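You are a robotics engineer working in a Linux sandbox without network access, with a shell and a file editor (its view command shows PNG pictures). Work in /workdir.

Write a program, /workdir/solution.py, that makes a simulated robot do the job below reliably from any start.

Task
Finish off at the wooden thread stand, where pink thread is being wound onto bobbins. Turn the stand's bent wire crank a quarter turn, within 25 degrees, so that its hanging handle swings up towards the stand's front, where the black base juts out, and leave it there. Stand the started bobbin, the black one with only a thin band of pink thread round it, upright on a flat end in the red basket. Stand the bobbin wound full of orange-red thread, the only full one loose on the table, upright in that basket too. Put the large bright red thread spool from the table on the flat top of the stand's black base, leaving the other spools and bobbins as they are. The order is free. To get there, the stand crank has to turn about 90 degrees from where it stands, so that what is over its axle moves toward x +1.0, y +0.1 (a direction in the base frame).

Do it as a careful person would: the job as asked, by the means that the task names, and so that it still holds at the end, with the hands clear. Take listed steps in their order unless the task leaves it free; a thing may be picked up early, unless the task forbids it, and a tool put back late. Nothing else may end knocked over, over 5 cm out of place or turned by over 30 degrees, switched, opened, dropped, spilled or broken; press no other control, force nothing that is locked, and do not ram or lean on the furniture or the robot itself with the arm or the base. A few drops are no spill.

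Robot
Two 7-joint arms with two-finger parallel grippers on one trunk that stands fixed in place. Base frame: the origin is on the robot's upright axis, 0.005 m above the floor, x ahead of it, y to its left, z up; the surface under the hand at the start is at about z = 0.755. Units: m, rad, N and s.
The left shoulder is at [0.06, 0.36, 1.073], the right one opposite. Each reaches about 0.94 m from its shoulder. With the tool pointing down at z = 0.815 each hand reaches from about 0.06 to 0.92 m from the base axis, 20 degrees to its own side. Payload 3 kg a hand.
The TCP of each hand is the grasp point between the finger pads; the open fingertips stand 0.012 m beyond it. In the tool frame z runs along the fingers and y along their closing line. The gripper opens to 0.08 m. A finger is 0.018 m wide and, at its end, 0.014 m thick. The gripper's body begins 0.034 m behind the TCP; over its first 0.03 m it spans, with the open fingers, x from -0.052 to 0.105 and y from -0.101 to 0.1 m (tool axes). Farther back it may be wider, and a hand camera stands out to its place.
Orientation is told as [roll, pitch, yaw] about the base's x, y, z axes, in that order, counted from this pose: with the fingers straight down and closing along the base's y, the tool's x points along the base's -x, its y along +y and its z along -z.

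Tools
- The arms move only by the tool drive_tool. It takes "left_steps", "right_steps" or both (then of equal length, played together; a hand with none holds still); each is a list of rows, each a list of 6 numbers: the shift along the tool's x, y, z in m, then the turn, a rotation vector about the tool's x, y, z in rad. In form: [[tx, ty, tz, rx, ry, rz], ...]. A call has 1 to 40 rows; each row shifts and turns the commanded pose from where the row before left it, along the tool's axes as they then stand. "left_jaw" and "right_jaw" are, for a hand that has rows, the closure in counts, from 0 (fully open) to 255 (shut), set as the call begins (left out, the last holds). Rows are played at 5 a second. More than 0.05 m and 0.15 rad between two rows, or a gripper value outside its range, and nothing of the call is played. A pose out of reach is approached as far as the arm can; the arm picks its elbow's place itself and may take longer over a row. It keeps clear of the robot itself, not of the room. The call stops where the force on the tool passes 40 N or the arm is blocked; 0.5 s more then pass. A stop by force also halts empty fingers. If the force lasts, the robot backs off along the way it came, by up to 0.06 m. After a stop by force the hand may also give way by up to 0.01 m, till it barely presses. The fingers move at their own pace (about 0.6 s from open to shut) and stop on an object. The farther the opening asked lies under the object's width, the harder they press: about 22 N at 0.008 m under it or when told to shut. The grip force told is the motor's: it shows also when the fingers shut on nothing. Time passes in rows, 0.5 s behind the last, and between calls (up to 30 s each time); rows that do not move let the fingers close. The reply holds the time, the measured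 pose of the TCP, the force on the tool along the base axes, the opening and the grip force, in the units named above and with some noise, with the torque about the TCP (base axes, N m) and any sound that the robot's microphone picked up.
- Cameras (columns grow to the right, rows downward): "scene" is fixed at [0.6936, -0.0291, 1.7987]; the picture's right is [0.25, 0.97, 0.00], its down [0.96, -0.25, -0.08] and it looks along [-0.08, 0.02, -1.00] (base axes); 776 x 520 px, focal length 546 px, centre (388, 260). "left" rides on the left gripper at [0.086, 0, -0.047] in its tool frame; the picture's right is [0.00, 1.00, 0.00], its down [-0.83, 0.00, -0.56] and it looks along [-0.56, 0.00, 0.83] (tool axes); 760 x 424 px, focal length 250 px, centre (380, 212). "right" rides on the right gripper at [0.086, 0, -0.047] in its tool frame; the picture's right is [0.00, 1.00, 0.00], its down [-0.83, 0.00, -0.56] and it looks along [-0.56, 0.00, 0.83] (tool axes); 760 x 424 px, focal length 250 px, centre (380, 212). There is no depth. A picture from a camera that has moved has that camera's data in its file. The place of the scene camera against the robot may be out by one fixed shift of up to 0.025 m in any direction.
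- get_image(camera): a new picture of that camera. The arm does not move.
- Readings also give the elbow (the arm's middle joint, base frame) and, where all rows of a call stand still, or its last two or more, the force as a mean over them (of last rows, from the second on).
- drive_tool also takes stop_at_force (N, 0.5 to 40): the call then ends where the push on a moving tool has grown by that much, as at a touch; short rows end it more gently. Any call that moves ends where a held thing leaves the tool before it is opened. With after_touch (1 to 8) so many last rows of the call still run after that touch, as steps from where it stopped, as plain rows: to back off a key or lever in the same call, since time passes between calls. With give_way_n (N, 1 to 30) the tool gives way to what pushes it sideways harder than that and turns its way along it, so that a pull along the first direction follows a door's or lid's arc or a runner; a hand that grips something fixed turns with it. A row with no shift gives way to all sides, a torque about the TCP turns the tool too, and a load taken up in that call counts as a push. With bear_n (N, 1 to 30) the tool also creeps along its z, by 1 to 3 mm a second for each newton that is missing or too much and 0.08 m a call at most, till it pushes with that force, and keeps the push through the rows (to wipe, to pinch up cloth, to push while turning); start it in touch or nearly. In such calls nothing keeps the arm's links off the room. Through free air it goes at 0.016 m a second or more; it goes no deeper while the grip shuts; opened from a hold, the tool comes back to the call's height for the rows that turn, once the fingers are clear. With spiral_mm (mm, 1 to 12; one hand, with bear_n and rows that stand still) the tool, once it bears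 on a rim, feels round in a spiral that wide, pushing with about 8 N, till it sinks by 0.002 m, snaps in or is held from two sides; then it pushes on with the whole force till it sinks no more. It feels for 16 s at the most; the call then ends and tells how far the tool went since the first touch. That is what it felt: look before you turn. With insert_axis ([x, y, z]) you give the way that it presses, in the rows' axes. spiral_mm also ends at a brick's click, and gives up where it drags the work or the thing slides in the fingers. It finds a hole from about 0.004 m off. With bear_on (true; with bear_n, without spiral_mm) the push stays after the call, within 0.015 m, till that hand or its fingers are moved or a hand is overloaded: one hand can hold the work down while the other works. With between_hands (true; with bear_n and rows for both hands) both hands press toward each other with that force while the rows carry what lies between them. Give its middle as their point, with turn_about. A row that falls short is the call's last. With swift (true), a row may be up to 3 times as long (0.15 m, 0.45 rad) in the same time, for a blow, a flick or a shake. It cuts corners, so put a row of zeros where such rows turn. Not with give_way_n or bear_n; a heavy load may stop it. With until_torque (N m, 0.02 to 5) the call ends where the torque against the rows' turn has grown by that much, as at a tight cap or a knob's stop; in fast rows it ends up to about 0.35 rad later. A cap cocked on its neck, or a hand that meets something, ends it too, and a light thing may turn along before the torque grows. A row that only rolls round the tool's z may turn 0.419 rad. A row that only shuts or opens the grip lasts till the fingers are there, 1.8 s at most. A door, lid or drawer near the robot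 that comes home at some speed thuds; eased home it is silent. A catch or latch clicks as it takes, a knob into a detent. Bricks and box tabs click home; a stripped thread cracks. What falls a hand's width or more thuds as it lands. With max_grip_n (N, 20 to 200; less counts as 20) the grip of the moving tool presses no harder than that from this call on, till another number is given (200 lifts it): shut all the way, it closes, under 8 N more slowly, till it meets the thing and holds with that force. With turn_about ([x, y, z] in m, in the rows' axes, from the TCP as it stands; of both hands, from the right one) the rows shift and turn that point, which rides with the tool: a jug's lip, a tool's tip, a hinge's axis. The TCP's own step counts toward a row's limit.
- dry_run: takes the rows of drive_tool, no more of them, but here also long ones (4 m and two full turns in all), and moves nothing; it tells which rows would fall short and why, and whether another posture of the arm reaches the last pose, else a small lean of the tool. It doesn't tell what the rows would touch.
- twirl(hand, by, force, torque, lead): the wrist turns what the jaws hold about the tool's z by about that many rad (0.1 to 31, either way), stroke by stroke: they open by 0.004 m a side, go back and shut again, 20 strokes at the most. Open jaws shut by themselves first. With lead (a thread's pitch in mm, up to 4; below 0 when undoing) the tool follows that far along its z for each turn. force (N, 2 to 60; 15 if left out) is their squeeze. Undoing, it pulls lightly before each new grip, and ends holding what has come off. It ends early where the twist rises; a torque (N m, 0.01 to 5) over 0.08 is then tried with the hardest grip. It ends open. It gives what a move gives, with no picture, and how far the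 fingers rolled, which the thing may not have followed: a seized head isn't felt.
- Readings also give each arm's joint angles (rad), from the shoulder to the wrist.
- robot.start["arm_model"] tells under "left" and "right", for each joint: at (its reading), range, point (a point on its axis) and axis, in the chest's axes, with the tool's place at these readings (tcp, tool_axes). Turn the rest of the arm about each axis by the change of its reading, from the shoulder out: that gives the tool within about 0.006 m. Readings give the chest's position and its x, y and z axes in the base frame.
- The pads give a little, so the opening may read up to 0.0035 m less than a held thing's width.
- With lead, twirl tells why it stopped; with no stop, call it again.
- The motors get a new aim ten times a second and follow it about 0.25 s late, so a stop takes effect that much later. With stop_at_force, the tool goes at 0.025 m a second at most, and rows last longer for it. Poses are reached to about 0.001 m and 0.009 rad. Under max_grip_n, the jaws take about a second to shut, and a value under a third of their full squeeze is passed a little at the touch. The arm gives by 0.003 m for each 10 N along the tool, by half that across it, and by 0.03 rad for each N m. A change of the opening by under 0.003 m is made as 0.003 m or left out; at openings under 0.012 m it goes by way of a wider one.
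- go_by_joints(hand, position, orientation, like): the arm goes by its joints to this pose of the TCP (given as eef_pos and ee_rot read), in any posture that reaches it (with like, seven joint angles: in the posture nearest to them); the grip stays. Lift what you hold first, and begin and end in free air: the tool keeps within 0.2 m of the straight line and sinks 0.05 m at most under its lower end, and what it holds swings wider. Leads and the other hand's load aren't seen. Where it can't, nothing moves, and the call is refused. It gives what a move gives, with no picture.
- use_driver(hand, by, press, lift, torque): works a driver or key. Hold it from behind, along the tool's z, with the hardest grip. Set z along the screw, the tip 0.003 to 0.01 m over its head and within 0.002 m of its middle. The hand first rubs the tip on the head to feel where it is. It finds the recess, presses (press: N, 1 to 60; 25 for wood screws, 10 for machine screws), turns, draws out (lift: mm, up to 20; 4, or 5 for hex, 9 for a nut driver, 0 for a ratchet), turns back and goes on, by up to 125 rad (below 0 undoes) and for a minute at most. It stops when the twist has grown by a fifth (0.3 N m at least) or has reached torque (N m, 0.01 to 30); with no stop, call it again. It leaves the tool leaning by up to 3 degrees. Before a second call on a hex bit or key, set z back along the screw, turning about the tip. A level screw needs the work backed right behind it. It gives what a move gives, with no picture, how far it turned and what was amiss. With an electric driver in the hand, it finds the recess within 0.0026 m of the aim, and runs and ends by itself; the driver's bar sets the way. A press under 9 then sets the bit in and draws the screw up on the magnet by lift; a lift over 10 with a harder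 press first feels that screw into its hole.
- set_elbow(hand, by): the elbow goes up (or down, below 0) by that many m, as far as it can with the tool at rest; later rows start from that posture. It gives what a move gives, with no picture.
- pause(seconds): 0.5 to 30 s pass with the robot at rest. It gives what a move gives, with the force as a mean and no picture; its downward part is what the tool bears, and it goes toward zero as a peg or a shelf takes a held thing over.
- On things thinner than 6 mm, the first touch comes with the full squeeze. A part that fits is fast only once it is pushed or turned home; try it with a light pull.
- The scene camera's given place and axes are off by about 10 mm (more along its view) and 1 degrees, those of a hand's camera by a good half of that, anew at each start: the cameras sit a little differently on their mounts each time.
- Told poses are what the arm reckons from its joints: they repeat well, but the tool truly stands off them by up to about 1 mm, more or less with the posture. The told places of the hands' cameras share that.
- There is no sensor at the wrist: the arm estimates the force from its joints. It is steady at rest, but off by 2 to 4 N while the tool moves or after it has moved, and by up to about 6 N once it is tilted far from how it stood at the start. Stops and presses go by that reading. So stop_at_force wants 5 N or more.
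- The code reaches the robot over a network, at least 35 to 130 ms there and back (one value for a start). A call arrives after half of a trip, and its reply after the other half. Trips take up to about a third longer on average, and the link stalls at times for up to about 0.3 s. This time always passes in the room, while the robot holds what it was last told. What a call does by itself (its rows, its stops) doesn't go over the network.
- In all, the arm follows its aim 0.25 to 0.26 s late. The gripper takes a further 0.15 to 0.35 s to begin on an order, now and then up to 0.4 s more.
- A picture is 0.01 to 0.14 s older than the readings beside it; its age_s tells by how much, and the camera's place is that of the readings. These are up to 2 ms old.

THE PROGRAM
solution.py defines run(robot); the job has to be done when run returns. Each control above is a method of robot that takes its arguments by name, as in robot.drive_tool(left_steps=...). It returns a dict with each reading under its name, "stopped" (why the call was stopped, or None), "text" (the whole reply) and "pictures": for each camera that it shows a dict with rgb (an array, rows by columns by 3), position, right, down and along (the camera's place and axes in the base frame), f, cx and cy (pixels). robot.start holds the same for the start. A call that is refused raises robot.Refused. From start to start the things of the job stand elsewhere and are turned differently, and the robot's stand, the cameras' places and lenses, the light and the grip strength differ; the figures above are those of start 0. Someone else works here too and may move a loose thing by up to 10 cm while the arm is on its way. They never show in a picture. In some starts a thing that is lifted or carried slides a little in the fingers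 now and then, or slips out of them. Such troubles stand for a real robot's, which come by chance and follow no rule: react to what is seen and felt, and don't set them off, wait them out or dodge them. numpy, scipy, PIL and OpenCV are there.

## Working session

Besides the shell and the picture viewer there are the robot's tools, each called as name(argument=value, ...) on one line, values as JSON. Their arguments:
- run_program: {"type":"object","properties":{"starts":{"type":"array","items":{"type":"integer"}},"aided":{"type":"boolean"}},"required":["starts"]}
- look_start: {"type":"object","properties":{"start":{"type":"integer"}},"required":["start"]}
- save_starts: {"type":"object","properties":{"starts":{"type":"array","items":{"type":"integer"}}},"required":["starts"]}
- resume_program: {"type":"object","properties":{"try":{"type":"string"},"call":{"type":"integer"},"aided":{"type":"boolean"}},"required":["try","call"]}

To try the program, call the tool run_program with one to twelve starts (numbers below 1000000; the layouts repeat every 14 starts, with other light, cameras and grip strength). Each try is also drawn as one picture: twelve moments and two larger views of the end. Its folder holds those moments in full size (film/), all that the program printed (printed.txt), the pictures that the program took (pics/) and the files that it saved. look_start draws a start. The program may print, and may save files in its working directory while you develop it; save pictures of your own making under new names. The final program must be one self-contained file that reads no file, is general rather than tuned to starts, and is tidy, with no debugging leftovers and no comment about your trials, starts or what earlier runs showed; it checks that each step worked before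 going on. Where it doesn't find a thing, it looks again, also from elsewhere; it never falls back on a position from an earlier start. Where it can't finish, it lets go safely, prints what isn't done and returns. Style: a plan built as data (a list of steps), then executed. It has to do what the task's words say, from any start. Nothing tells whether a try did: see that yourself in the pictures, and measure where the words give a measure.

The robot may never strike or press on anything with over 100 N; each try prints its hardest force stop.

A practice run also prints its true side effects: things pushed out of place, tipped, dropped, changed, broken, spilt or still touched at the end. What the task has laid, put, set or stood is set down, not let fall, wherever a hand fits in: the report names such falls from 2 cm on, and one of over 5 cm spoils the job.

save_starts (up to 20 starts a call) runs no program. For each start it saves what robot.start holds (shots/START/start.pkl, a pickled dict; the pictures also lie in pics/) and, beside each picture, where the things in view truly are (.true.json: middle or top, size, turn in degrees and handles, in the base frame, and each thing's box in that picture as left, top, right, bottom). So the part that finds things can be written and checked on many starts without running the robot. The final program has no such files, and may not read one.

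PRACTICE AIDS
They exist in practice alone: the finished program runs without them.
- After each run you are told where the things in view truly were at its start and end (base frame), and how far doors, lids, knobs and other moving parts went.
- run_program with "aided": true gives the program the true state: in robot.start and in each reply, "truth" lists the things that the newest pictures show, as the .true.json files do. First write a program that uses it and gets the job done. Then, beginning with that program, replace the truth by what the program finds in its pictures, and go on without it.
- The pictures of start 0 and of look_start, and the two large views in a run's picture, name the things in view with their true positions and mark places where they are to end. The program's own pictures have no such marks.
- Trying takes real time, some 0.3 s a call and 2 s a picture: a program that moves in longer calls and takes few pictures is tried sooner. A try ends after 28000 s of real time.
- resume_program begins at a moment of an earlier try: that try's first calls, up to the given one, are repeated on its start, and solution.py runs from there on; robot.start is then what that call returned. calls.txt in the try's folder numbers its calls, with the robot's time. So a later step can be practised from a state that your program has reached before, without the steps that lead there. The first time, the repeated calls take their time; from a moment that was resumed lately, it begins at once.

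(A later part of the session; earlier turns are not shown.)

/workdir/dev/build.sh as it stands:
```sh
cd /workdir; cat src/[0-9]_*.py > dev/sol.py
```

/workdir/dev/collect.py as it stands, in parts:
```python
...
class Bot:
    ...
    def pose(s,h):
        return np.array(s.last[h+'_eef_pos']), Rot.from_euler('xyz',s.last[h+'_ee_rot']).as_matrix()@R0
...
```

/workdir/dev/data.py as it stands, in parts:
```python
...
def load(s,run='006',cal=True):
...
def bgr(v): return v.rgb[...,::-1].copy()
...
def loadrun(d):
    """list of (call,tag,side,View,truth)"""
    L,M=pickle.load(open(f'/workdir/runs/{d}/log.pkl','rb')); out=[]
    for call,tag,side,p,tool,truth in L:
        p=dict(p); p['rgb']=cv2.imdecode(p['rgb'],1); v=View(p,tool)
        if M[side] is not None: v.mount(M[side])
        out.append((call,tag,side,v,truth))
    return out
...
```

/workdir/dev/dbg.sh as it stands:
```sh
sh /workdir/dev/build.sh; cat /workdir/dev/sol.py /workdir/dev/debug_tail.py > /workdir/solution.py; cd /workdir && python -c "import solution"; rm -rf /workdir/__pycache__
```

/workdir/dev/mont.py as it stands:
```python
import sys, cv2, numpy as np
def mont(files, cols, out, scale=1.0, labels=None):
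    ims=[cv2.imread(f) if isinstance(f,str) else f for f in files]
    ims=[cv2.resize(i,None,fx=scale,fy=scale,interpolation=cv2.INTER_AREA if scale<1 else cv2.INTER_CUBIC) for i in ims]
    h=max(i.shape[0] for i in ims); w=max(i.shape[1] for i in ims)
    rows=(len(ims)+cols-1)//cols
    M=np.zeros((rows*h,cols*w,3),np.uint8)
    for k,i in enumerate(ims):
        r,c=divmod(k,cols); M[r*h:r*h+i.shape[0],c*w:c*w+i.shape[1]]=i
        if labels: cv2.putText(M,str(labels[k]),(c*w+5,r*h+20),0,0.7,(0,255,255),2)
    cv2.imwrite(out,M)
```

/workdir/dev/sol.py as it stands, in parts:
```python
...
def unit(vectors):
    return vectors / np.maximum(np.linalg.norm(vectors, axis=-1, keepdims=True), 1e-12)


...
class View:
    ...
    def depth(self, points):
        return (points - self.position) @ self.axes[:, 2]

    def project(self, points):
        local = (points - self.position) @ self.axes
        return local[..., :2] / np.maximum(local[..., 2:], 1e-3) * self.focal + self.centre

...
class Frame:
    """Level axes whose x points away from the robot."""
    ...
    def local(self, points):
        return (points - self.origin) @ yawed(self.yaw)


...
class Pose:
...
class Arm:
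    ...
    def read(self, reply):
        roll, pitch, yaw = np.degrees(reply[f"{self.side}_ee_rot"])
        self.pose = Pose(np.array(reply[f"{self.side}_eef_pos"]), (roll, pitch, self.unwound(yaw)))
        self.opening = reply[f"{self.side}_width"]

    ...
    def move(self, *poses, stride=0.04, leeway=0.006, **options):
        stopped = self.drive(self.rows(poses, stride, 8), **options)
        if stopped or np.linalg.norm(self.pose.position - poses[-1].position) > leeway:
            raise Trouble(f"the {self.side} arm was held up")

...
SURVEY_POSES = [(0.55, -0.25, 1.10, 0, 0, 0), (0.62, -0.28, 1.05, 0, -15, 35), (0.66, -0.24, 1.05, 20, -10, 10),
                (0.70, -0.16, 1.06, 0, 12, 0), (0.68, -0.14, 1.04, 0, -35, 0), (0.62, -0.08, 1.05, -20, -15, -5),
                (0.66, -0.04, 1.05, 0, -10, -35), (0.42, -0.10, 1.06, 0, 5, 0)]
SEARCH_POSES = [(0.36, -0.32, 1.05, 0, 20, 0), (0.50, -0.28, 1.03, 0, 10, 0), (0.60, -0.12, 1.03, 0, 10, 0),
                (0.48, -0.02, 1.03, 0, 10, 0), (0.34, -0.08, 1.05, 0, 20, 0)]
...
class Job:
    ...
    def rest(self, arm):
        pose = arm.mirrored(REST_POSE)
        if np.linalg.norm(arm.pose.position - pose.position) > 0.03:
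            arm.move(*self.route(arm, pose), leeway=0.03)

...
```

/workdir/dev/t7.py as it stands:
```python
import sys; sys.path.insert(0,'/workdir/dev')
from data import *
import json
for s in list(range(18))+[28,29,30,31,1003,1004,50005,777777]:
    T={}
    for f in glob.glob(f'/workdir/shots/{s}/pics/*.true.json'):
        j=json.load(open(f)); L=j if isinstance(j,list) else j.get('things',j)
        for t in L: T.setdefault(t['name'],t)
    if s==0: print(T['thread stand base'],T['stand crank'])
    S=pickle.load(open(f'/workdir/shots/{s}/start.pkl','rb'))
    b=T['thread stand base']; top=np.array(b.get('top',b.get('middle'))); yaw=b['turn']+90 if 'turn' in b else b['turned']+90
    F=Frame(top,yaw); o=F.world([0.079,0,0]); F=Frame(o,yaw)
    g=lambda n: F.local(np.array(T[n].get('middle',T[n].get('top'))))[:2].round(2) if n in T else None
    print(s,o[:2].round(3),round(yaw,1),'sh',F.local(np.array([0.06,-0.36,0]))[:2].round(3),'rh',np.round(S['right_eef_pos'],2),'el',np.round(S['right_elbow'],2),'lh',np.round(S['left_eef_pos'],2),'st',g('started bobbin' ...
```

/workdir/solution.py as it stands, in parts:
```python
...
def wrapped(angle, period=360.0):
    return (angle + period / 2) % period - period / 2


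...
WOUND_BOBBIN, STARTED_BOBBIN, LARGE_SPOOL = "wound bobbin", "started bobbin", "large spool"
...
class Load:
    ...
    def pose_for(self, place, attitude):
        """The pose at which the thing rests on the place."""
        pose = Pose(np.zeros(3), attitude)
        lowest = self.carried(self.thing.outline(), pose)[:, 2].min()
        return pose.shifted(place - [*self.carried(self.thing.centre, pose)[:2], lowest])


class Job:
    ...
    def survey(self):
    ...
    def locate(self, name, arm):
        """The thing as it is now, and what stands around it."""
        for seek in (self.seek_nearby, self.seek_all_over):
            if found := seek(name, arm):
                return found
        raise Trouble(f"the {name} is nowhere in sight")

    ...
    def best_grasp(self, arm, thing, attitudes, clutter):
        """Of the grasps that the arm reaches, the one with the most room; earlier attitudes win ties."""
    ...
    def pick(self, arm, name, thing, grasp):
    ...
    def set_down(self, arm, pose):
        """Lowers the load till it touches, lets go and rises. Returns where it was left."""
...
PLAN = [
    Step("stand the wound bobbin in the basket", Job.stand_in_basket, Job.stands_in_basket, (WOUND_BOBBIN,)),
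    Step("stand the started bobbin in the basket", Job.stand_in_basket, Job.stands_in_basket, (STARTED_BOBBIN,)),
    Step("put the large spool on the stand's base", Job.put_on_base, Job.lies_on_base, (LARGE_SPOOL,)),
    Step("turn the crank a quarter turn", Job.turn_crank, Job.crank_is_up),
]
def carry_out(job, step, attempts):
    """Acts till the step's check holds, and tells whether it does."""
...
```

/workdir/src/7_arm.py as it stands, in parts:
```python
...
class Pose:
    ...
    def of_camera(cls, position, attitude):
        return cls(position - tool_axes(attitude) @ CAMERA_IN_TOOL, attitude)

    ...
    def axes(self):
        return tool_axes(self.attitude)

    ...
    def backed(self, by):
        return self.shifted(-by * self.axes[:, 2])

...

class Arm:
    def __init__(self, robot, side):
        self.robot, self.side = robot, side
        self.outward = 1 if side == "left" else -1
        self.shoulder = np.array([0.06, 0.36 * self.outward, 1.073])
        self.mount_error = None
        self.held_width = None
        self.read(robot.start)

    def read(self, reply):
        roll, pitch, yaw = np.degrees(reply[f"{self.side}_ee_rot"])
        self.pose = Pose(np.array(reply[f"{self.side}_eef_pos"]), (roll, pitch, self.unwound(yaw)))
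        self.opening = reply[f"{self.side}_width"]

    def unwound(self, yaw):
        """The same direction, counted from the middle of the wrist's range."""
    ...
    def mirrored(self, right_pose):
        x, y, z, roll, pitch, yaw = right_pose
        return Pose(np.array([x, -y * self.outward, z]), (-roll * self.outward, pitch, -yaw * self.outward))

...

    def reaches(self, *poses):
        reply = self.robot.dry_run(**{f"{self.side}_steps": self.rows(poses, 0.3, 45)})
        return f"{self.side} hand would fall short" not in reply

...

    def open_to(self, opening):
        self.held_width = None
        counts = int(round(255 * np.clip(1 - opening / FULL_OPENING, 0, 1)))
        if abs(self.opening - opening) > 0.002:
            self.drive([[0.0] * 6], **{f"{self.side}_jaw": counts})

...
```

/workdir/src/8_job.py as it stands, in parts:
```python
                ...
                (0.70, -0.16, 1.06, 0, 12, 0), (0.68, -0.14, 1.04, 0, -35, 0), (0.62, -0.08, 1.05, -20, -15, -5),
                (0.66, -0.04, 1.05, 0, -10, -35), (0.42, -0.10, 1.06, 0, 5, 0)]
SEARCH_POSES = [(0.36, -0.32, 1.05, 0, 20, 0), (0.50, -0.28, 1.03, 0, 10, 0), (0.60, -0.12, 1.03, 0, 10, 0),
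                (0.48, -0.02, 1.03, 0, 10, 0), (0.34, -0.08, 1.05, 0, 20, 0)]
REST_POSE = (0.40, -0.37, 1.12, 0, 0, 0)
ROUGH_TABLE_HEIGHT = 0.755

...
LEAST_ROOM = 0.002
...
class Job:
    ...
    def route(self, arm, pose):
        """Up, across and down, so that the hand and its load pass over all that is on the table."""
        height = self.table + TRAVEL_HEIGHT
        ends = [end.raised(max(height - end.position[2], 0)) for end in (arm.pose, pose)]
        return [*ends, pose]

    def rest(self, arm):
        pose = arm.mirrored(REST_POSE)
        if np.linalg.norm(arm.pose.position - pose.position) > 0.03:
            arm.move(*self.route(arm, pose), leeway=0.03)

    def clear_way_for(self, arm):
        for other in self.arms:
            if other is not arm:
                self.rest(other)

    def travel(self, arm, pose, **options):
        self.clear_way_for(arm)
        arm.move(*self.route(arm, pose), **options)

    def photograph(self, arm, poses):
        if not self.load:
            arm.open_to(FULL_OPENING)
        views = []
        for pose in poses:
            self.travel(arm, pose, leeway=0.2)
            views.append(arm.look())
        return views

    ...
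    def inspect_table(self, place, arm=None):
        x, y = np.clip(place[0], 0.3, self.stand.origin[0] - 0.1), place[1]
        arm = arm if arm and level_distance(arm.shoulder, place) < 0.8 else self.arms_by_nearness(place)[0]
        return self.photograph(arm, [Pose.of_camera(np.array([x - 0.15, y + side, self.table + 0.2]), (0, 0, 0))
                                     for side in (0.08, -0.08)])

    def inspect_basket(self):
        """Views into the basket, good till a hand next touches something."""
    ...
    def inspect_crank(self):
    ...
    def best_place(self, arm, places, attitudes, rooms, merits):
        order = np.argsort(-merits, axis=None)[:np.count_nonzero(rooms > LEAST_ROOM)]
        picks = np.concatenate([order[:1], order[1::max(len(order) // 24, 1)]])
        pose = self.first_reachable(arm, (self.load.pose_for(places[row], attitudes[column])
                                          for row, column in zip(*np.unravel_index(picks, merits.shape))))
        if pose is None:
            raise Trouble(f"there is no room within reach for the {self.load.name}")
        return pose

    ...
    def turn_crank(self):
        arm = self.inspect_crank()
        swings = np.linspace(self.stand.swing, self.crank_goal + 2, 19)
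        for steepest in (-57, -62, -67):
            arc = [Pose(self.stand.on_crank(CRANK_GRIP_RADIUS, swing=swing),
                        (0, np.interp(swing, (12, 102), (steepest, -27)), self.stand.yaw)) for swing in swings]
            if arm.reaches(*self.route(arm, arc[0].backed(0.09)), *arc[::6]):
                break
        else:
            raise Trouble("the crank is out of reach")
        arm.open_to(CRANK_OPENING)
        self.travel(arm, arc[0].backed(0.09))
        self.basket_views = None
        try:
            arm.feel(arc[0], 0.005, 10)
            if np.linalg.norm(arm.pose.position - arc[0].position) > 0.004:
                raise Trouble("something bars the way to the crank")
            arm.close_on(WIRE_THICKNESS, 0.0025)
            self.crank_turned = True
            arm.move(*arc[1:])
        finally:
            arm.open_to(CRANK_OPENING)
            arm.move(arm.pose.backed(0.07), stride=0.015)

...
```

```bash
cd /workdir && sed -i "s/yaw=b\['turn'\]+90 if 'turn' in b else b\['turned'\]+90/yaw=b['yaw']+90/; s/T\[n\].get('middle',T\[n\].get('top'))/T[n].get('centre',T[n].get('top'))/; /if s==0: print/d" dev/t7.py && sed -i "s/    b=T\['thread stand base'\];/    if 'thread stand base' not in T: print(s,'-'); continue\n    b=T['thread stand base'];/" dev/t7.py && python dev/t7.py
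```

```text
0 [0.921 0.119] 6.0 sh [-0.906 -0.387] rh [ 0.48 -0.23  1.07] el [ 0.03 -0.35  1.4 ] lh [0.63 0.2  1.07] st [-0.27 -0.04] sp [-0.41  0.1 ] bk [-0.14 -0.24]
1 [ 0.903 -0.032] -5.0 sh [-0.811 -0.4  ] rh [ 0.46 -0.32  1.13] el [-0.01 -0.36  1.39] lh [0.56 0.15 1.05] st [-0.29  0.02] sp [-0.41  0.1 ] bk [-0.14 -0.24]
2 [0.857 0.062] 0.0 sh [-0.797 -0.422] rh [ 0.58 -0.3   1.04] el [ 0.13 -0.35  1.39] lh [0.59 0.18 1.06] st [-0.4 -0. ] sp [-0.41  0.1 ] bk [-0.14 -0.24]
3 [ 0.935 -0.008] -6.0 sh [-0.833 -0.441] rh [ 0.52 -0.36  1.06] el [ 0.07 -0.36  1.4 ] lh [0.65 0.2  1.02] st [-0.4  -0.05] sp [-0.41  0.1 ] bk [-0.14 -0.24]
4 [0.908 0.066] -2.0 sh [-0.833 -0.456] rh [ 0.57 -0.34  1.04] el [ 0.12 -0.36  1.39] lh [0.56 0.19 1.03] st [-0.31 -0.06] sp [-0.41  0.1 ] bk [-0.15 -0.24]
5 [0.862 0.024] -1.0 sh [-0.795 -0.398] rh [ 0.53 -0.26  1.09] el [ 0.07 -0.35  1.4 ] lh [0.62 0.15 1.04] st [-0.29 -0.05] sp [-0.41  0.1 ] bk [-0.14 -0.24]
6 [0.937 0.014] -5.0 sh [-0.841 -0.449] rh [ 0.54 -0.27  1.06] el [ 0.09 -0.35  1.4 ] lh [0.55 0.22 1.08] st [-0.46 -0.06] sp [-0.41  0.1 ] bk [-0.15 -0.24]
7 [ 0.944 -0.048] -6.0 sh [-0.846 -0.402] rh [ 0.53 -0.32  1.09] el [ 0.07 -0.35  1.4 ] lh [0.56 0.19 1.09] st [-0.33  0.02] sp [-0.41  0.1 ] bk [-0.14 -0.24]
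8 [ 0.942 -0.   ] -6.0 sh [-0.839 -0.45 ] rh [ 0.55 -0.36  1.12] el [ 0.08 -0.36  1.4 ] lh [0.48 0.2  1.1 ] st [-0.29 -0.01] sp [-0.41  0.1 ] bk [-0.14 -0.24]
9 [0.929 0.027] -4.0 sh [-0.84  -0.447] rh [ 0.46 -0.24  1.08] el [ 0.01 -0.36  1.4 ] lh [0.62 0.15 1.13] st [-0.42 -0.02] sp [-0.41  0.1 ] bk [-0.14 -0.24]
10 [0.901 0.061] 5.0 sh [-0.874 -0.346] rh [ 0.59 -0.22  1.04] el [ 0.15 -0.34  1.38] lh [0.61 0.3  1.14] st [-0.27  0.03] sp [-0.41  0.1 ] bk [-0.14 -0.24]
11 [0.889 0.089] 2.0 sh [-0.844 -0.42 ] rh [ 0.54 -0.25  1.1 ] el [ 0.08 -0.35  1.4 ] lh [0.62 0.28 1.11] st [-0.3  0. ] sp [-0.41  0.1 ] bk [-0.14 -0.24]
12 [0.912 0.062] 2.0 sh [-0.866 -0.392] rh [ 0.57 -0.33  1.07] el [ 0.11 -0.36  1.4 ] lh [0.51 0.14 1.05] st [-0.33 -0.04] sp [-0.41  0.1 ] bk [-0.14 -0.24]
13 [0.893 0.071] 0.0 sh [-0.833 -0.431] rh [ 0.6  -0.31  1.09] el [ 0.14 -0.35  1.39] lh [0.59 0.3  1.11] st [-0.26  0.04] sp [-0.41  0.1 ] bk [-0.14 -0.24]
14 [0.921 0.119] 6.0 sh [-0.906 -0.387] rh [ 0.46 -0.24  1.03] el [ 0.03 -0.36  1.4 ] lh [0.62 0.21 1.06] st [-0.27 -0.04] sp [-0.41  0.1 ] bk [-0.14 -0.24]
15 [ 0.903 -0.032] -5.0 sh [-0.811 -0.4  ] rh [ 0.55 -0.29  1.13] el [ 0.08 -0.35  1.4 ] lh [0.48 0.18 1.05] st [-0.29  0.02] sp [-0.41  0.1 ] bk [-0.14 -0.24]
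16 [0.857 0.062] 0.0 sh [-0.797 -0.422] rh [ 0.49 -0.24  1.11] el [ 0.03 -0.35  1.4 ] lh [0.51 0.15 1.13] st [-0.4 -0. ] sp [-0.41  0.1 ] bk [-0.14 -0.24]
17 [ 0.935 -0.008] -6.0 sh [-0.833 -0.441] rh [ 0.56 -0.24  1.1 ] el [ 0.1  -0.35  1.4 ] lh [0.63 0.19 1.02] st [-0.4  -0.05] sp [-0.41  0.1 ] bk [-0.14 -0.24]
28 [0.921 0.119] 6.0 sh [-0.906 -0.387] rh [ 0.54 -0.28  1.12] el [ 0.07 -0.35  1.4 ] lh [0.49 0.16 1.04] st [-0.27 -0.04] sp [-0.41  0.1 ] bk [-0.14 -0.24]
29 [ 0.903 -0.031] -5.0 sh [-0.811 -0.401] rh [ 0.49 -0.26  1.06] el [ 0.04 -0.35  1.4 ] lh [0.52 0.1  1.08] st [-0.29  0.02] sp [-0.41  0.1 ] bk [-0.14 -0.25]
30 [0.857 0.062] 0.0 sh [-0.797 -0.422] rh [ 0.59 -0.28  1.12] el [ 0.13 -0.35  1.39] lh [0.53 0.17 1.09] st [-0.4 -0. ] sp [-0.41  0.1 ] bk [-0.14 -0.24]
31 [ 0.935 -0.008] -6.0 sh [-0.833 -0.441] rh [ 0.54 -0.37  1.07] el [ 0.08 -0.36  1.4 ] lh [0.51 0.21 1.06] st [-0.4  -0.05] sp [-0.41  0.1 ] bk [-0.14 -0.24]
1003 [0.929 0.027] -4.0 sh [-0.84  -0.447] rh [ 0.46 -0.27  1.09] el [ 0.   -0.36  1.39] lh [0.5  0.17 1.04] st [-0.42 -0.02] sp [-0.41  0.1 ] bk [-0.14 -0.24]
1004 [0.901 0.061] 5.0 sh [-0.874 -0.346] rh [ 0.48 -0.22  1.08] el [ 0.03 -0.35  1.4 ] lh [0.52 0.21 1.14] st [-0.27  0.03] sp [-0.41  0.1 ] bk [-0.14 -0.24]
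50005 [0.889 0.089] 2.0 sh [-0.844 -0.42 ] rh [ 0.53 -0.21  1.1 ] el [ 0.08 -0.35  1.4 ] lh [0.61 0.26 1.03] st [-0.3  0. ] sp [-0.41  0.1 ] bk [-0.14 -0.24]
777777 [ 0.944 -0.048] -6.0 sh [-0.846 -0.402] rh [ 0.58 -0.34  1.06] el [ 0.12 -0.36  1.39] lh [0.6  0.15 1.11] st [-0.33  0.02] sp [-0.41  0.1 ] bk [-0.14 -0.24]
```

```bash
cd /workdir && sh dev/build.sh && cat dev/sol.py > solution.py && cat >> solution.py <<'EOF'

def run(robot):
    np.set_printoptions(suppress=True, precision=2, linewidth=200)
    job = Job(robot); arm = job.arms[1]
    def state(tag, r=None):
        r = r or robot.pause(seconds=0.5); arm.read(r)
        print(tag, 't%.1f' % r['time'], np.array(r['right_eef_pos']).round(3), 'q', np.array(r['right_joint angles']), 'el', np.array(r['right_elbow']).round(3), r['stopped']); return r
    def drift():
        for p in [((0.72,-0.08,0.97),(0,-50,-10)),((0.74,-0.15,1.06),(0,-30,11)),((0.72,-0.19,0.97),(0,-55,20)),((0.72,-0.13,0.97),(0,-56,0)),((0.72,-0.08,0.97),(0,-50,-10)),((0.6,-0.13,1.0),(0,0,0))]:
            arm.move(Pose(np.array(p[0]), p[1]), leeway=0.1)
    job.rest(job.arms[0])
    state('start'); drift(); state('drifted')
    r = robot.set_elbow(hand='right', by=0.2); print(r['text'][:300]); state('up', r)
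    r = robot.set_elbow(hand='right', by=0.2); print(r['text'][:300]); state('up', r)
    drift(); r = state('drifted')
    q = np.array(r['right_joint angles']); like = q.copy(); like[0] += q[2]; like[2] = 0
    r = robot.go_by_joints(hand='right', position=r['right_eef_pos'], orientation=r['right_ee_rot'], like=like.tolist()); print(r['text'][:300]); state('joints', r)
    arm.move(Pose(np.array([0.5,-0.25,1.1]),(0,0,0))); state('rest')
    r = robot.set_elbow(hand='right', by=0.2); print(r['text'][:300]); state('up', r)
    r = robot.drive_tool(right_steps=[[0]*6]*4, right_jaw=255); print(r['right_grip_force'])
    r = robot.drive_tool(right_steps=[[0]*6]*4, right_jaw=0)
    r = robot.drive_tool(right_steps=[[0]*6]*4, right_jaw=255, max_grip_n=60); print(r['right_grip_force'])
EOF
```

```text
(no output)
```

run_program(starts=[2], aided=true)

```text
start 2: the program crashed; ended at 27 s after 17 calls; force stops 0; side effects: none; picture: runs/010_start2/film.png
truly, at the start (base frame, m): stand crank middle [0.854, -0.011, 0.965], turned to 0.0 degrees (shut 0.0, open 360.0); started bobbin middle [0.458, 0.058, 0.779], turned -36.0 degrees; red basket top [0.716, -0.183, 0.768], turned -94.0 degrees; wound bobbin middle [0.444, -0.031, 0.779], turned -57.0 degrees; large thread spool middle [0.443, 0.158, 0.784], turned -90.0 degrees; thread stand base top [0.778, 0.062, 0.843], turned -90.0 degrees; filament tape roll middle [0.547, -0.465, 0.825], turned 119.0 degrees; empty bobbin middle [0.654, 0.217, 0.779], turned -29.0 degrees; open carton middle [0.643, -0.422, 0.811], turned -95.0 degrees; empty bobbin middle [0.613, 0.259, 0.779], turned -52.0 degrees; empty bobbin middle [0.647, 0.251, 0.779], turned -51.0 degrees; wound bobbin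 middle [0.723, -0.262, 0.783], turned -12.0 degrees; right lid clip middle [0.592, 0.4, 0.859], turned to 0.0 degrees (shut 0.0, open 95.0); gold line spool middle [0.714, -0.449, 0.814], turned -90.0 degrees; red basket middle [0.716, -0.183, 0.807], turned -94.0 degrees; empty bobbin middle [0.636, 0.286, 0.779], turned -76.0 degrees
truly, at the end (base frame, m): stand crank middle [0.854, -0.011, 0.965], turned to 0.0 degrees (shut 0.0, open 360.0); started bobbin middle [0.458, 0.058, 0.779], turned -36.0 degrees; red basket top [0.716, -0.183, 0.768], turned -94.0 degrees; wound bobbin middle [0.444, -0.031, 0.779], turned -57.0 degrees; large thread spool middle [0.443, 0.158, 0.784], turned -90.0 degrees; thread stand base top [0.778, 0.062, 0.843], turned -90.0 degrees; short thread offcut middle [0.754, -0.011, 0.843]; small thread spool middle [0.796, -0.023, 0.852], turned -90.0 degrees; wound bobbin middle [0.767, -0.106, 0.812], turned -61.0 degrees; wound bobbin middle [0.8, -0.106, 0.812], turned -58.0 degrees; wound bobbin middle [0.702, -0.1, 0.783], turned -50.0 degrees; wound bobbin middle [0.735, -0.101, 0.783], turned -9.0 degrees; wound bobbin middle [0.798, -0.141, 0.812], turned -9.0 degrees; wound bobbin middle [0.719, -0.133, 0.783], turned -53.0 degrees; red basket middle [0.716, -0.183, 0.807], turned -94.0 degrees; wound bobbin middle [0.767, -0.106, 0.783], turned -20.0 degrees
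truly, parts that move: stand crank turns from 0 (shut) to 360 (open) degrees: 0 at the start, 0 to 0 on the way, 0 at the end; right lid clip turns from 0 (shut) to 95 (open) degrees: 0 at the start, 0 to 0 on the way, 0 at the end; front lid clip turns from 0 (shut) to 95 (open) degrees: 0 at the start, 0 to 0 on the way, 0 at the end; supply spool turns from 0 (shut) to 360 (open) degrees: 0 at the start, 0 to 0 on the way, 0 at the end
start t3.5 [ 0.58 -0.3   1.04] q [ 0.09 -0.03  0.02  2.19  0.    0.99  0.11] el [ 0.13 -0.35  1.39] None
drifted t15.1 [ 0.6  -0.13  1.  ] q [ 1.38  0.36 -1.04  2.    0.37  0.99  0.15] el [ 0.16 -0.23  1.35] None
time: 16.1
left_eef_pos: [0.4005, 0.37, 1.1195]
left_ee_rot: [0.0, 0.0, 0.0]
left_force: [-2.7, -0.6, 0.0]
left_torque: [-0.09, -0.28, 0.06]
left_width: 0.08
left_grip_force: 0.0
left_joint angles: [0.072, -0.695, -0.086, 2.583, -0.058, 1.251, 0.024]
left_elbow: [-0.078, 0.3769, 1.3681]
right_eef_po
up t16.1 [ 0.6  -0.13  1.  ] q [ 1.24  0.29 -0.89  2.    0.27  0.97  0.21] el [ 0.17 -0.25  1.36] None
time: 17.4
left_eef_pos: [0.4004, 0.3704, 1.1194]
left_ee_rot: [0.0, 0.0, 0.0]
left_force: [-1.4, -1.1, 0.6]
left_torque: [0.11, -0.21, 0.14]
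left_width: 0.08
left_grip_force: 0.0
left_joint angles: [0.072, -0.695, -0.086, 2.583, -0.058, 1.251, 0.024]
left_elbow: [-0.078, 0.3769, 1.3681]
right_eef_p
up t17.4 [ 0.6  -0.13  1.  ] q [ 0.88  0.22 -0.5   2.01  0.13  0.94  0.32] el [ 0.18 -0.28  1.37] None
Traceback (most recent call last):
  File "solution.py", line 1272, in run
    drift(); r = state('drifted')
    ~~~~~^^
  File "solution.py", line 1267, in drift
    arm.move(Pose(np.array(p[0]), p[1]), leeway=0.1)
    ~~~~~~~~^^^^^^^^^^^^^^^^^^^^^^^^^^^^^^^^^^^^^^^^
  File "solution.py", line 779, in move
    raise Trouble(f"the {self.side} arm was held up")
<run_path>.Trouble: the right arm was held up
```

```bash
cd /workdir && cat > dev/t8.py <<'EOF'
import sys; sys.path.insert(0,'/workdir/dev')
from data import *
def crop(v,p,half=0.035,size=300,gamma=0.6):
    c=v.project(np.array([p]))[0]; r=half*v.focal/v.depth(np.array([p]))[0]
    M=np.array([[size/2/r,0,size/2-c[0]*size/2/r],[0,size/2/r,size/2-c[1]*size/2/r]])
    im=cv2.warpAffine(bgr(v),M,(size,size),flags=cv2.INTER_CUBIC)
    return (255*(im/255.)**gamma).astype(np.uint8)
if __name__=='__main__':
    R=loadrun('008_start1'); V={e[0]:e[3] for e in R}; print([(e[0],e[1]) for e in R if 40<e[0]<120])
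    ims=[crop(V[48],[0.4441,-0.0378,0.7765]),crop(V[73],[0.4775,-0.0448,0.7787]),crop(V[91],[0.4663,-0.1186,0.7764]),crop(V[97],V[97].tool[0]),
     crop(V[61],[0.4775,-0.0448,0.7787]),crop(V[63],[0.4775,-0.0448,0.7787]),crop(V[44],[0.4441,-0.0378,0.7765]),crop(V[87],[0.4663,-0.1186,0.7764])]
    cv2.imwrite('/workdir/dev/o.png',np.vstack([np.hstack(ims[:4]),np.hstack(ims[4:])]))
EOF
python dev/t8.py
```

```text
[(42, '/locate'), (44, '/locate'), (48, '/pick'), (55, '/inspect_basket'), (57, '/inspect_basket'), (59, '/inspect_basket'), (61, '/locate'), (63, '/locate'), (66, '/rearrange'), (68, '/rearrange'), (73, '/rearrange/pick'), (85, '/locate'), (87, '/locate'), (91, '/pick'), (97, ''), (105, '/inspect_basket'), (107, '/inspect_basket'), (109, '/inspect_basket'), (111, '/locate'), (113, '/locate'), (117, '/pick')]
```

View /workdir/dev/o.png

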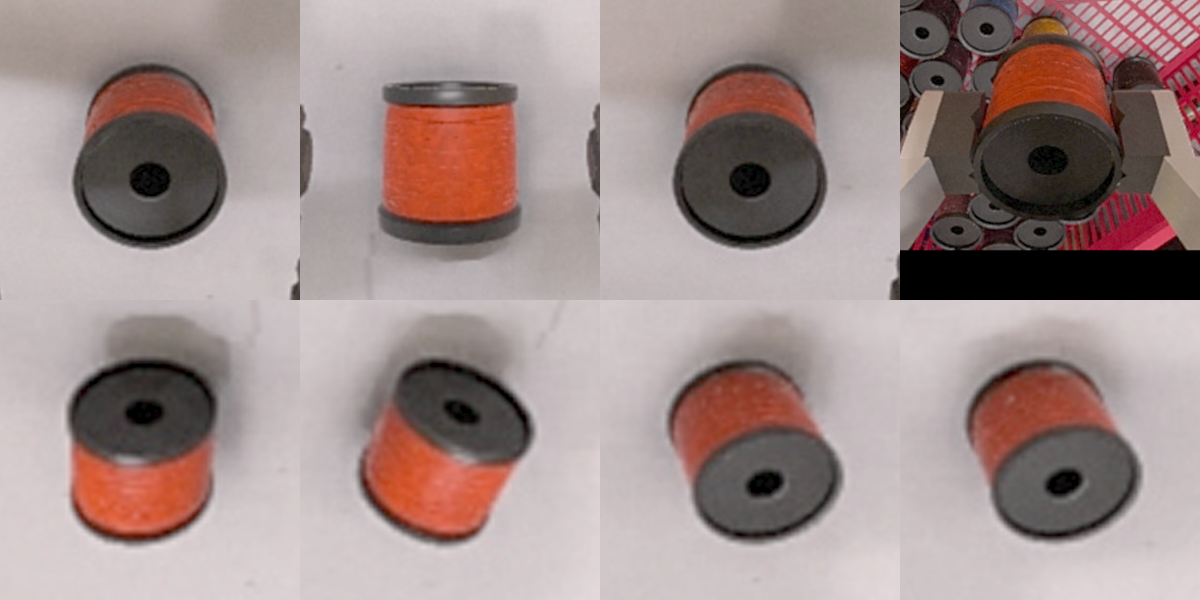

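```bash
cd /workdir && cat > dev/kin.py <<'EOF'
import sys; sys.path.insert(0,'/workdir/dev')
from data import *
S0=pickle.load(open('/workdir/shots/0/start.pkl','rb')); CH=np.array(S0['chest position'])
def fk(side,q):
    M=S0['arm_model'][side]; R=np.eye(3); t=np.zeros(3); pts=[]
    for i in range(7):
        p=R@np.array(M['point'][i])+t; a=R@unit(np.array(M['axis'][i])); pts.append(p+CH)
        D=Rotation.from_rotvec(a*(q[i]-M['at'][i])).as_matrix(); R=D@R; t=D@(t-p)+p
    return R@np.array(M['tcp'])+t+CH, R@np.array(M['tool_axes']).T, np.array(pts)
def ik(side,pose,q3=0.0):
    sh=np.array([0.06,0.36 if side=='left' else -0.36]); az=np.arctan2(*(pose.position[:2]-sh)[::-1])
    def f(x):
        p,R,_=fk(side,np.insert(x,2,q3)); return np.r_[p-pose.position,0.2*Rotation.from_matrix(R.T@pose.axes).as_rotvec()]
    r=least_squares(f,[az-q3,0.2,2.0,0,1.0,az-np.radians(pose.attitude[2])]); q=np.insert(r.x,2,q3)
    return q,fk(side,q)[2],np.abs(r.fun).max()
if __name__=='__main__':
    F=Frame(np.array([0.908,0.066,0]),-2.0)
    for p in SURVEY_POSES+SEARCH_POSES+[(0.52,-0.32,1.28,0,0,0),(0.56,-0.28,1.25,0,0,0),(0.6,-0.18,1.08,0,0,0),(0.38,-0.15,0.92,0,0,0),(0.3,-0.1,0.92,0,0,0),(0.24,-0.1,0.92,0,0,0),(0.3,-0.1,0.9,0,14,0),(0.3,-0.3,0.9,0,14,0),(0.3,-0.3,0.79,0,14,0),(0.38,-0.15,0.92,0,25,0),(0.42,-0.25,1.0,0,35,0),(0.42,-0.05,1.0,0,35,0)]:
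        P=Pose(np.array(p[:3]),p[3:]); out=[]
        for q3 in (0,-0.3,0.3):
            q,pts,e=ik('right',P,q3); out.append(F.local(pts[2:5])[:,1].min().round(3))
            if q3==0: q0=q
        print(p,q0.round(2),out,round(e,4))
EOF
python dev/kin.py
```

```text
(0.55, -0.25, 1.1, 0, 0, 0) [ 0.22 -0.16  0.    2.17  0.    1.13  0.22] [np.float64(-0.468), np.float64(-0.483), np.float64(-0.452)] 0.0
(0.62, -0.28, 1.05, 0, -15, 35) [ 0.12 -0.03  0.    2.23  0.19  0.72 -0.62] [np.float64(-0.456), np.float64(-0.459), np.float64(-0.454)] 0.0
(0.66, -0.24, 1.05, 20, -10, 10) [ 0.12  0.14  0.    1.99  0.46  0.91 -0.36] [np.float64(-0.448), np.float64(-0.435), np.float64(-0.462)] 0.0
(0.7, -0.16, 1.06, 0, 12, 0) [0.29 0.54 0.   1.3  0.06 1.51 0.28] [np.float64(-0.404), np.float64(-0.37), np.float64(-0.438)] 0.0
(0.68, -0.14, 1.04, 0, -35, 0) [ 0.32  0.18  0.    2.12 -0.62  0.32  0.87] [np.float64(-0.436), np.float64(-0.42), np.float64(-0.451)] 0.0
(0.62, -0.08, 1.05, -20, -15, -5) [ 0.58  0.27  0.    1.8  -0.48  1.15  0.92] [np.float64(-0.408), np.float64(-0.389), np.float64(-0.426)] 0.0
(0.66, -0.04, 1.05, 0, -10, -35) [ 0.53  0.38  0.    1.63 -0.18  1.07  1.22] [np.float64(-0.393), np.float64(-0.367), np.float64(-0.418)] 0.0
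(0.42, -0.1, 1.06, 0, 5, 0) [ 0.61 -0.26  0.    2.37  0.06  1.1   0.58] [np.float64(-0.503), np.float64(-0.524), np.float64(-0.482)] 0.0
(0.36, -0.32, 1.05, 0, 20, 0) [ 0.11 -0.52  0.    2.6   0.04  1.41  0.1 ] [np.float64(-0.478), np.float64(-0.529), np.float64(-0.425)] 0.0
(0.5, -0.28, 1.03, 0, 10, 0) [ 0.17 -0.16  0.    2.33  0.03  1.14  0.15] [np.float64(-0.465), np.float64(-0.48), np.float64(-0.45)] 0.0
(0.6, -0.12, 1.03, 0, 10, 0) [0.4  0.26 0.   1.81 0.07 1.24 0.37] [np.float64(-0.422), np.float64(-0.401), np.float64(-0.442)] 0.0
(0.48, -0.02, 1.03, 0, 10, 0) [0.65 0.1  0.   2.03 0.11 1.16 0.59] [np.float64(-0.436), np.float64(-0.429), np.float64(-0.443)] 0.0
(0.34, -0.08, 1.05, 0, 20, 0) [ 0.69 -0.27  0.    2.39  0.23  1.3   0.59] [np.float64(-0.512), np.float64(-0.533), np.float64(-0.49)] 0.0
(0.52, -0.32, 1.28, 0, 0, 0) [ 0.09 -0.28  0.    1.84  0.    1.58  0.09] [np.float64(-0.466), np.float64(-0.499), np.float64(-0.433)] 0.0
(0.56, -0.28, 1.25, 0, 0, 0) [ 0.16 -0.16  0.    1.8   0.    1.51  0.16] [np.float64(-0.465), np.float64(-0.482), np.float64(-0.448)] 0.0
(0.6, -0.18, 1.08, 0, 0, 0) [0.32 0.06 0.   1.97 0.   1.11 0.32] [np.float64(-0.449), np.float64(-0.444), np.float64(-0.454)] 0.0
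(0.38, -0.15, 0.92, 0, 0, 0) [ 0.58 -0.22  0.    2.77  0.    0.59  0.58] [np.float64(-0.495), np.float64(-0.511), np.float64(-0.479)] 0.0
(0.3, -0.1, 0.92, 0, 0, 0) [ 0.83 -0.31  0.    2.86  0.    0.59  0.83] [np.float64(-0.528), np.float64(-0.545), np.float64(-0.511)] 0.0
(0.24, -0.1, 0.92, 0, 0, 0) [ 0.97 -0.44  0.    2.97  0.    0.61  0.97] [np.float64(-0.569), np.float64(-0.587), np.float64(-0.551)] 0.0
(0.3, -0.1, 0.9, 0, 14, 0) [ 0.77 -0.17  0.    2.74  0.25  0.76  0.57] [np.float64(-0.493), np.float64(-0.504), np.float64(-0.482)] 0.0
(0.3, -0.3, 0.9, 0, 14, 0) [ 0.22 -0.49  0.    3.03  0.07  0.85  0.16] [np.float64(-0.492), np.float64(-0.528), np.float64(-0.457)] 0.0
(0.3, -0.3, 0.79, 0, 14, 0) [0.26 0.03 0.   3.01 0.18 0.34 0.07] [np.float64(-0.452), np.float64(-0.449), np.float64(-0.455)] 0.0
(0.38, -0.15, 0.92, 0, 25, 0) [ 0.5  -0.03  0.    2.49  0.23  1.07  0.35] [np.float64(-0.46), np.float64(-0.462), np.float64(-0.457)] 0.0
(0.42, -0.25, 1.0, 0, 35, 0) [ 0.23 -0.05  0.    2.29  0.13  1.5   0.18] [np.float64(-0.459), np.float64(-0.464), np.float64(-0.455)] 0.0
(0.42, -0.05, 1.0, 0, 35, 0) [0.58 0.17 0.   2.02 0.32 1.49 0.46] [np.float64(-0.425), np.float64(-0.412), np.float64(-0.438)] 0.0
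```

```bash
cd /workdir && python - <<'EOF'
p='src/7_arm.py'; s=open(p).read()
s=s.replace('''class Arm:
    def __init__''','''class Arm:
    UPPER_ARM, FOREARM, WRIST_OFFSET, TOOL_LENGTH = 0.327, 0.393, 0.088, 0.21
    # A pose in free air, and the joint angles that reach it with the elbow straight up.
    NEUTRAL_POSE = (0.60, -0.18, 1.08, 0, 0, 0)
    NEUTRAL_JOINTS = [0.32, 0.06, 0.0, 1.97, 0.0, 1.11, 0.32]

    def __init__''')
s=s.replace('''        self.opening = reply[f"{self.side}_width"]
''','''        self.opening = reply[f"{self.side}_width"]
        self.twisted = abs(reply[f"{self.side}_joint angles"][2]) > 0.25
''')
s=s.replace('''    def reaches(self, *poses):
        reply''','''    def elbow_overhang(self, pose):
        """How far the elbow stands out sideways beyond the shoulder, where a wall may be."""
        flange, along = pose.backed(self.TOOL_LENGTH).position - self.shoulder, pose.axes[:, 2]
        wrist = flange - self.WRIST_OFFSET * unit(flange - along * (flange @ along))
        span = np.linalg.norm(wrist)
        cosine = (self.UPPER_ARM ** 2 + span ** 2 - self.FOREARM ** 2) / (2 * self.UPPER_ARM * span)
        rise = np.arcsin(wrist[2] / span) + np.arccos(np.clip(cosine, -1, 1))
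        return self.UPPER_ARM * np.cos(rise) * unit(wrist[:2])[1] * self.outward

    def reaches(self, *poses):
        if max(map(self.elbow_overhang, poses[1:])) > 0.035:
            return False
        reply''')
s=s.replace('''    def open_to(self''','''    def untwist(self):
        """At the neutral pose, brings back the elbow, which creeps sideways in the course of many moves."""
        position = self.mirrored(self.NEUTRAL_POSE).position.tolist()
        self.read(self.robot.go_by_joints(hand=self.side, position=position, orientation=[0.0, 0.0, 0.0],
                                          like=self.NEUTRAL_JOINTS))

    def open_to(self''')
open(p,'w').write(s)

p='src/8_job.py'; s=open(p).read()
s=s.replace('''(0.66, -0.04, 1.05, 0, -10, -35), (0.42, -0.10, 1.06, 0, 5, 0)]
SEARCH_POSES = [(0.36, -0.32, 1.05, 0, 20, 0), (0.50, -0.28, 1.03, 0, 10, 0), (0.60, -0.12, 1.03, 0, 10, 0),
                (0.48, -0.02, 1.03, 0, 10, 0), (0.34, -0.08, 1.05, 0, 20, 0)]
REST_POSE = (0.40, -0.37, 1.12, 0, 0, 0)
''','''(0.66, -0.04, 1.05, 0, -10, -35), (0.46, -0.08, 1.03, 0, 15, 0)]
SEARCH_POSES = [(0.44, -0.28, 1.0, 0, 35, 0), (0.56, -0.26, 1.03, 0, 15, 0), (0.66, -0.12, 1.03, 0, 15, 0),
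                (0.56, -0.02, 1.03, 0, 15, 0), (0.42, -0.06, 1.0, 0, 35, 0)]
REST_POSES = {"left": (0.50, -0.52, 1.20, 0, 0, 0), "right": (0.58, -0.31, 1.26, 0, 0, 0)}
''')
s=s.replace('''    def rest(self, arm):
        pose = arm.mirrored(REST_POSE)
        if np.linalg.norm(arm.pose.position - pose.position) > 0.03:
''','''    def straighten(self, arm):
        if arm.twisted and not self.load:
            arm.move(*self.route(arm, arm.mirrored(arm.NEUTRAL_POSE)), leeway=0.1)
            arm.untwist()

    def rest(self, arm):
        pose = arm.mirrored(REST_POSES[arm.side])
        if np.linalg.norm(arm.pose.position - pose.position) > 0.03:
            self.straighten(arm)
''')
s=s.replace('''        for pose in poses:
            self.travel(arm, pose, leeway=0.2)
''','''        self.clear_way_for(arm)
        for pose in poses:
            self.straighten(arm)
            self.travel(arm, pose, leeway=0.2)
''')
s=s.replace('''        x, y = np.clip(place[0], 0.3, self.stand.origin[0] - 0.1), place[1]
''','''        x, y = np.clip(place[0] - 0.04, 0.34, self.stand.origin[0] - 0.27), place[1]
''')
s=s.replace('''        return self.photograph(arm, [Pose.of_camera(np.array([x - 0.15, y + side, self.table + 0.2]), (0, 0, 0))
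                                     for side in (0.08, -0.08)])
''','''        return self.photograph(arm, [
            Pose.of_camera(np.array([x, np.clip(y + side, -0.3, 0.36), self.table + 0.225]), (0, 25, 0))
            for side in (0.14, -0.14)])
''')
s=s.replace('''        order = np.argsort(-merits, axis=None)[:np.count_nonzero(rooms > LEAST_ROOM)]
''','''        order = np.argsort(-merits, axis=None)
        order = order[rooms.flat[order] > LEAST_ROOM]
''')
s=s.replace('''        arm = self.inspect_crank()
        swings''','''        arm = self.inspect_crank()
        self.straighten(arm)
        swings''')
open(p,'w').write(s)
EOF
cat > dev/t9.py <<'EOF'
import sys; sys.path.insert(0,'/workdir/dev')
from kin import *
class Rb: start=S0
arm=Arm(Rb,'right'); rng=np.random.default_rng(0)
for p in SURVEY_POSES+SEARCH_POSES+[REST_POSES['right']]+[(0.4,y,0.9,0,25,0) for y in (-0.3,-0.2,-0.1,0.1)]+[(0.3,-0.1,0.9,0,14,0),(0.28,-0.05,0.9,0,14,0),(0.42,-0.05,0.9,0,50,180),(0.35,-0.1,0.9,0,50,180),(0.35,-0.1,0.9,0,50,90),(0.42,-0.1,0.9,0,-27,0),(0.4,0.0,0.9,0,-20,0)]:
    P=Pose(np.array(p[:3]),p[3:]); q,pts,e=ik('right',P); print(p,q.round(2),'true %.3f approx %.3f'%(-0.36-pts[3][1],arm.elbow_overhang(P)),round(e,4))
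EOF
python dev/t9.py
```

```text
(0.55, -0.25, 1.1, 0, 0, 0) [ 0.22 -0.16  0.    2.17  0.    1.13  0.22] true -0.007 approx -0.007 0.0
(0.62, -0.28, 1.05, 0, -15, 35) [ 0.12 -0.03  0.    2.23  0.19  0.72 -0.62] true -0.009 approx -0.007 0.0
(0.66, -0.24, 1.05, 20, -10, 10) [ 0.12  0.14  0.    1.99  0.46  0.91 -0.36] true -0.015 approx -0.008 0.0
(0.7, -0.16, 1.06, 0, 12, 0) [0.29 0.54 0.   1.3  0.06 1.51 0.28] true -0.066 approx -0.065 0.0
(0.68, -0.14, 1.04, 0, -35, 0) [ 0.32  0.18  0.    2.12 -0.62  0.32  0.87] true -0.044 approx -0.053 0.0
(0.62, -0.08, 1.05, -20, -15, -5) [ 0.58  0.27  0.    1.8  -0.48  1.15  0.92] true -0.089 approx -0.096 0.0
(0.66, -0.04, 1.05, 0, -10, -35) [ 0.53  0.38  0.    1.63 -0.18  1.07  1.22] true -0.098 approx -0.100 0.0
(0.46, -0.08, 1.03, 0, 15, 0) [ 0.56 -0.01  0.    2.15  0.15  1.22  0.5 ] true -0.043 approx -0.041 0.0
(0.44, -0.28, 1.0, 0, 35, 0) [ 0.16 -0.01  0.    2.24  0.09  1.52  0.13] true -0.013 approx -0.011 0.0
(0.56, -0.26, 1.03, 0, 15, 0) [0.18 0.08 0.   2.04 0.05 1.28 0.16] true -0.019 approx -0.018 0.0
(0.66, -0.12, 1.03, 0, 15, 0) [0.35 0.5  0.   1.44 0.09 1.45 0.33] true -0.077 approx -0.075 0.0
(0.56, -0.02, 1.03, 0, 15, 0) [0.55 0.34 0.   1.69 0.14 1.34 0.51] true -0.096 approx -0.094 0.0
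(0.42, -0.06, 1.0, 0, 35, 0) [0.56 0.15 0.   2.04 0.31 1.49 0.45] true -0.069 approx -0.065 0.0
(0.58, -0.31, 1.26, 0, 0, 0) [ 0.1  -0.11  0.    1.71  0.    1.54  0.1 ] true -0.005 approx -0.005 0.0
(0.4, -0.3, 0.9, 0, 25, 0) [ 0.15 -0.05  0.    2.59  0.07  1.04  0.1 ] true -0.010 approx -0.008 0.0
(0.4, -0.2, 0.9, 0, 25, 0) [0.38 0.01 0.   2.51 0.18 1.04 0.25] true -0.032 approx -0.029 0.0
(0.4, -0.1, 0.9, 0, 25, 0) [0.57 0.12 0.   2.36 0.27 1.04 0.39] true -0.065 approx -0.061 0.0
(0.4, 0.1, 0.9, 0, 25, 0) [0.84 0.45 0.   1.88 0.36 1.14 0.64] true -0.157 approx -0.152 0.0
(0.3, -0.1, 0.9, 0, 14, 0) [ 0.77 -0.17  0.    2.74  0.25  0.76  0.57] true -0.020 approx -0.018 0.0
(0.28, -0.05, 0.9, 0, 14, 0) [ 0.9  -0.1   0.    2.67  0.28  0.75  0.67] true -0.038 approx -0.036 0.0
(0.42, -0.05, 0.9, 0, 50, 180) [ 0.81  0.05  0.    2.59 -1.85  0.61 -0.65] true -0.072 approx -0.101 0.0
(0.35, -0.1, 0.9, 0, 50, 180) [ 0.87 -0.15  0.    2.84 -1.84  0.65 -0.59] true -0.026 approx -0.063 0.0
(0.35, -0.1, 0.9, 0, 50, 90) [ 0.95  0.24  0.    2.27 -0.47  1.41 -0.35] true -0.128 approx -0.139 0.0
(0.42, -0.1, 0.9, 0, -27, 0) [ 0.55 -0.02  0.    2.68 -1.25  0.26  1.74] true -0.039 approx -0.052 0.0
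(0.4, 0.0, 0.9, 0, -20, 0) [ 0.81  0.09  0.    2.52 -0.73  0.38  1.47] true -0.080 approx -0.088 0.0
```

```bash
cd /workdir && python - <<'EOF'
import re
p='src/7_arm.py'; s=open(p).read()
a=s.index('    def elbow_overhang'); b=s.index('    def reaches')
s=s[:a]+s[b:]
s=s.replace('''        if max(map(self.elbow_overhang, poses[1:])) > 0.035:
            return False
''','')
s=s.replace('''    UPPER_ARM, FOREARM, WRIST_OFFSET, TOOL_LENGTH = 0.327, 0.393, 0.088, 0.21
''','')
open(p,'w').write(s)
EOF
sh dev/dbg.sh; cat >> solution.py <<'EOF'

def _experiment(robot):
    """flip test: lay the wound bobbin down and stand it on its other end, then do the job"""
    job = Job(robot); job.survey(); arm = job.arms[1]
    for sign in (0, 1):
        thing, clutter = job.locate(WOUND_BOBBIN, arm)
        grasp = job.best_grasp(arm, thing, [(0, 50, 0 if thing.heading is None else wrapped(thing.heading, 180))], clutter)
        job.pick(arm, WOUND_BOBBIN, thing, grasp)
        job.set_down(arm, job.load.pose_for(np.array([0.45, -0.08, job.table]), (0, -27, 0)))
    for step in PLAN:
        carry_out(job, step, attempts=5)
    print([step.aim for step in PLAN if not carry_out(job, step, attempts=2)])
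    for arm in job.arms: job.rest(arm)
_run = _experiment
EOF
cat > dev/elbow.py <<'EOF'
import sys,pickle,glob,numpy as np
for d in sorted(glob.glob(f'/workdir/runs/{sys.argv[1]}*')):
    J=pickle.load(open(d+'/joints.pkl','rb')); R=[j for j in J if j[2]=='right']; w=min(R,key=lambda j:j[6][1])
    print(d[-13:],'worst elbow',np.round(w[6],3),'call',w[0],'max|q3|',max(abs(j[5][2]) for j in R),'resets',sum(j[9] is None for j in J))
EOF
```

```text
(no output)
```

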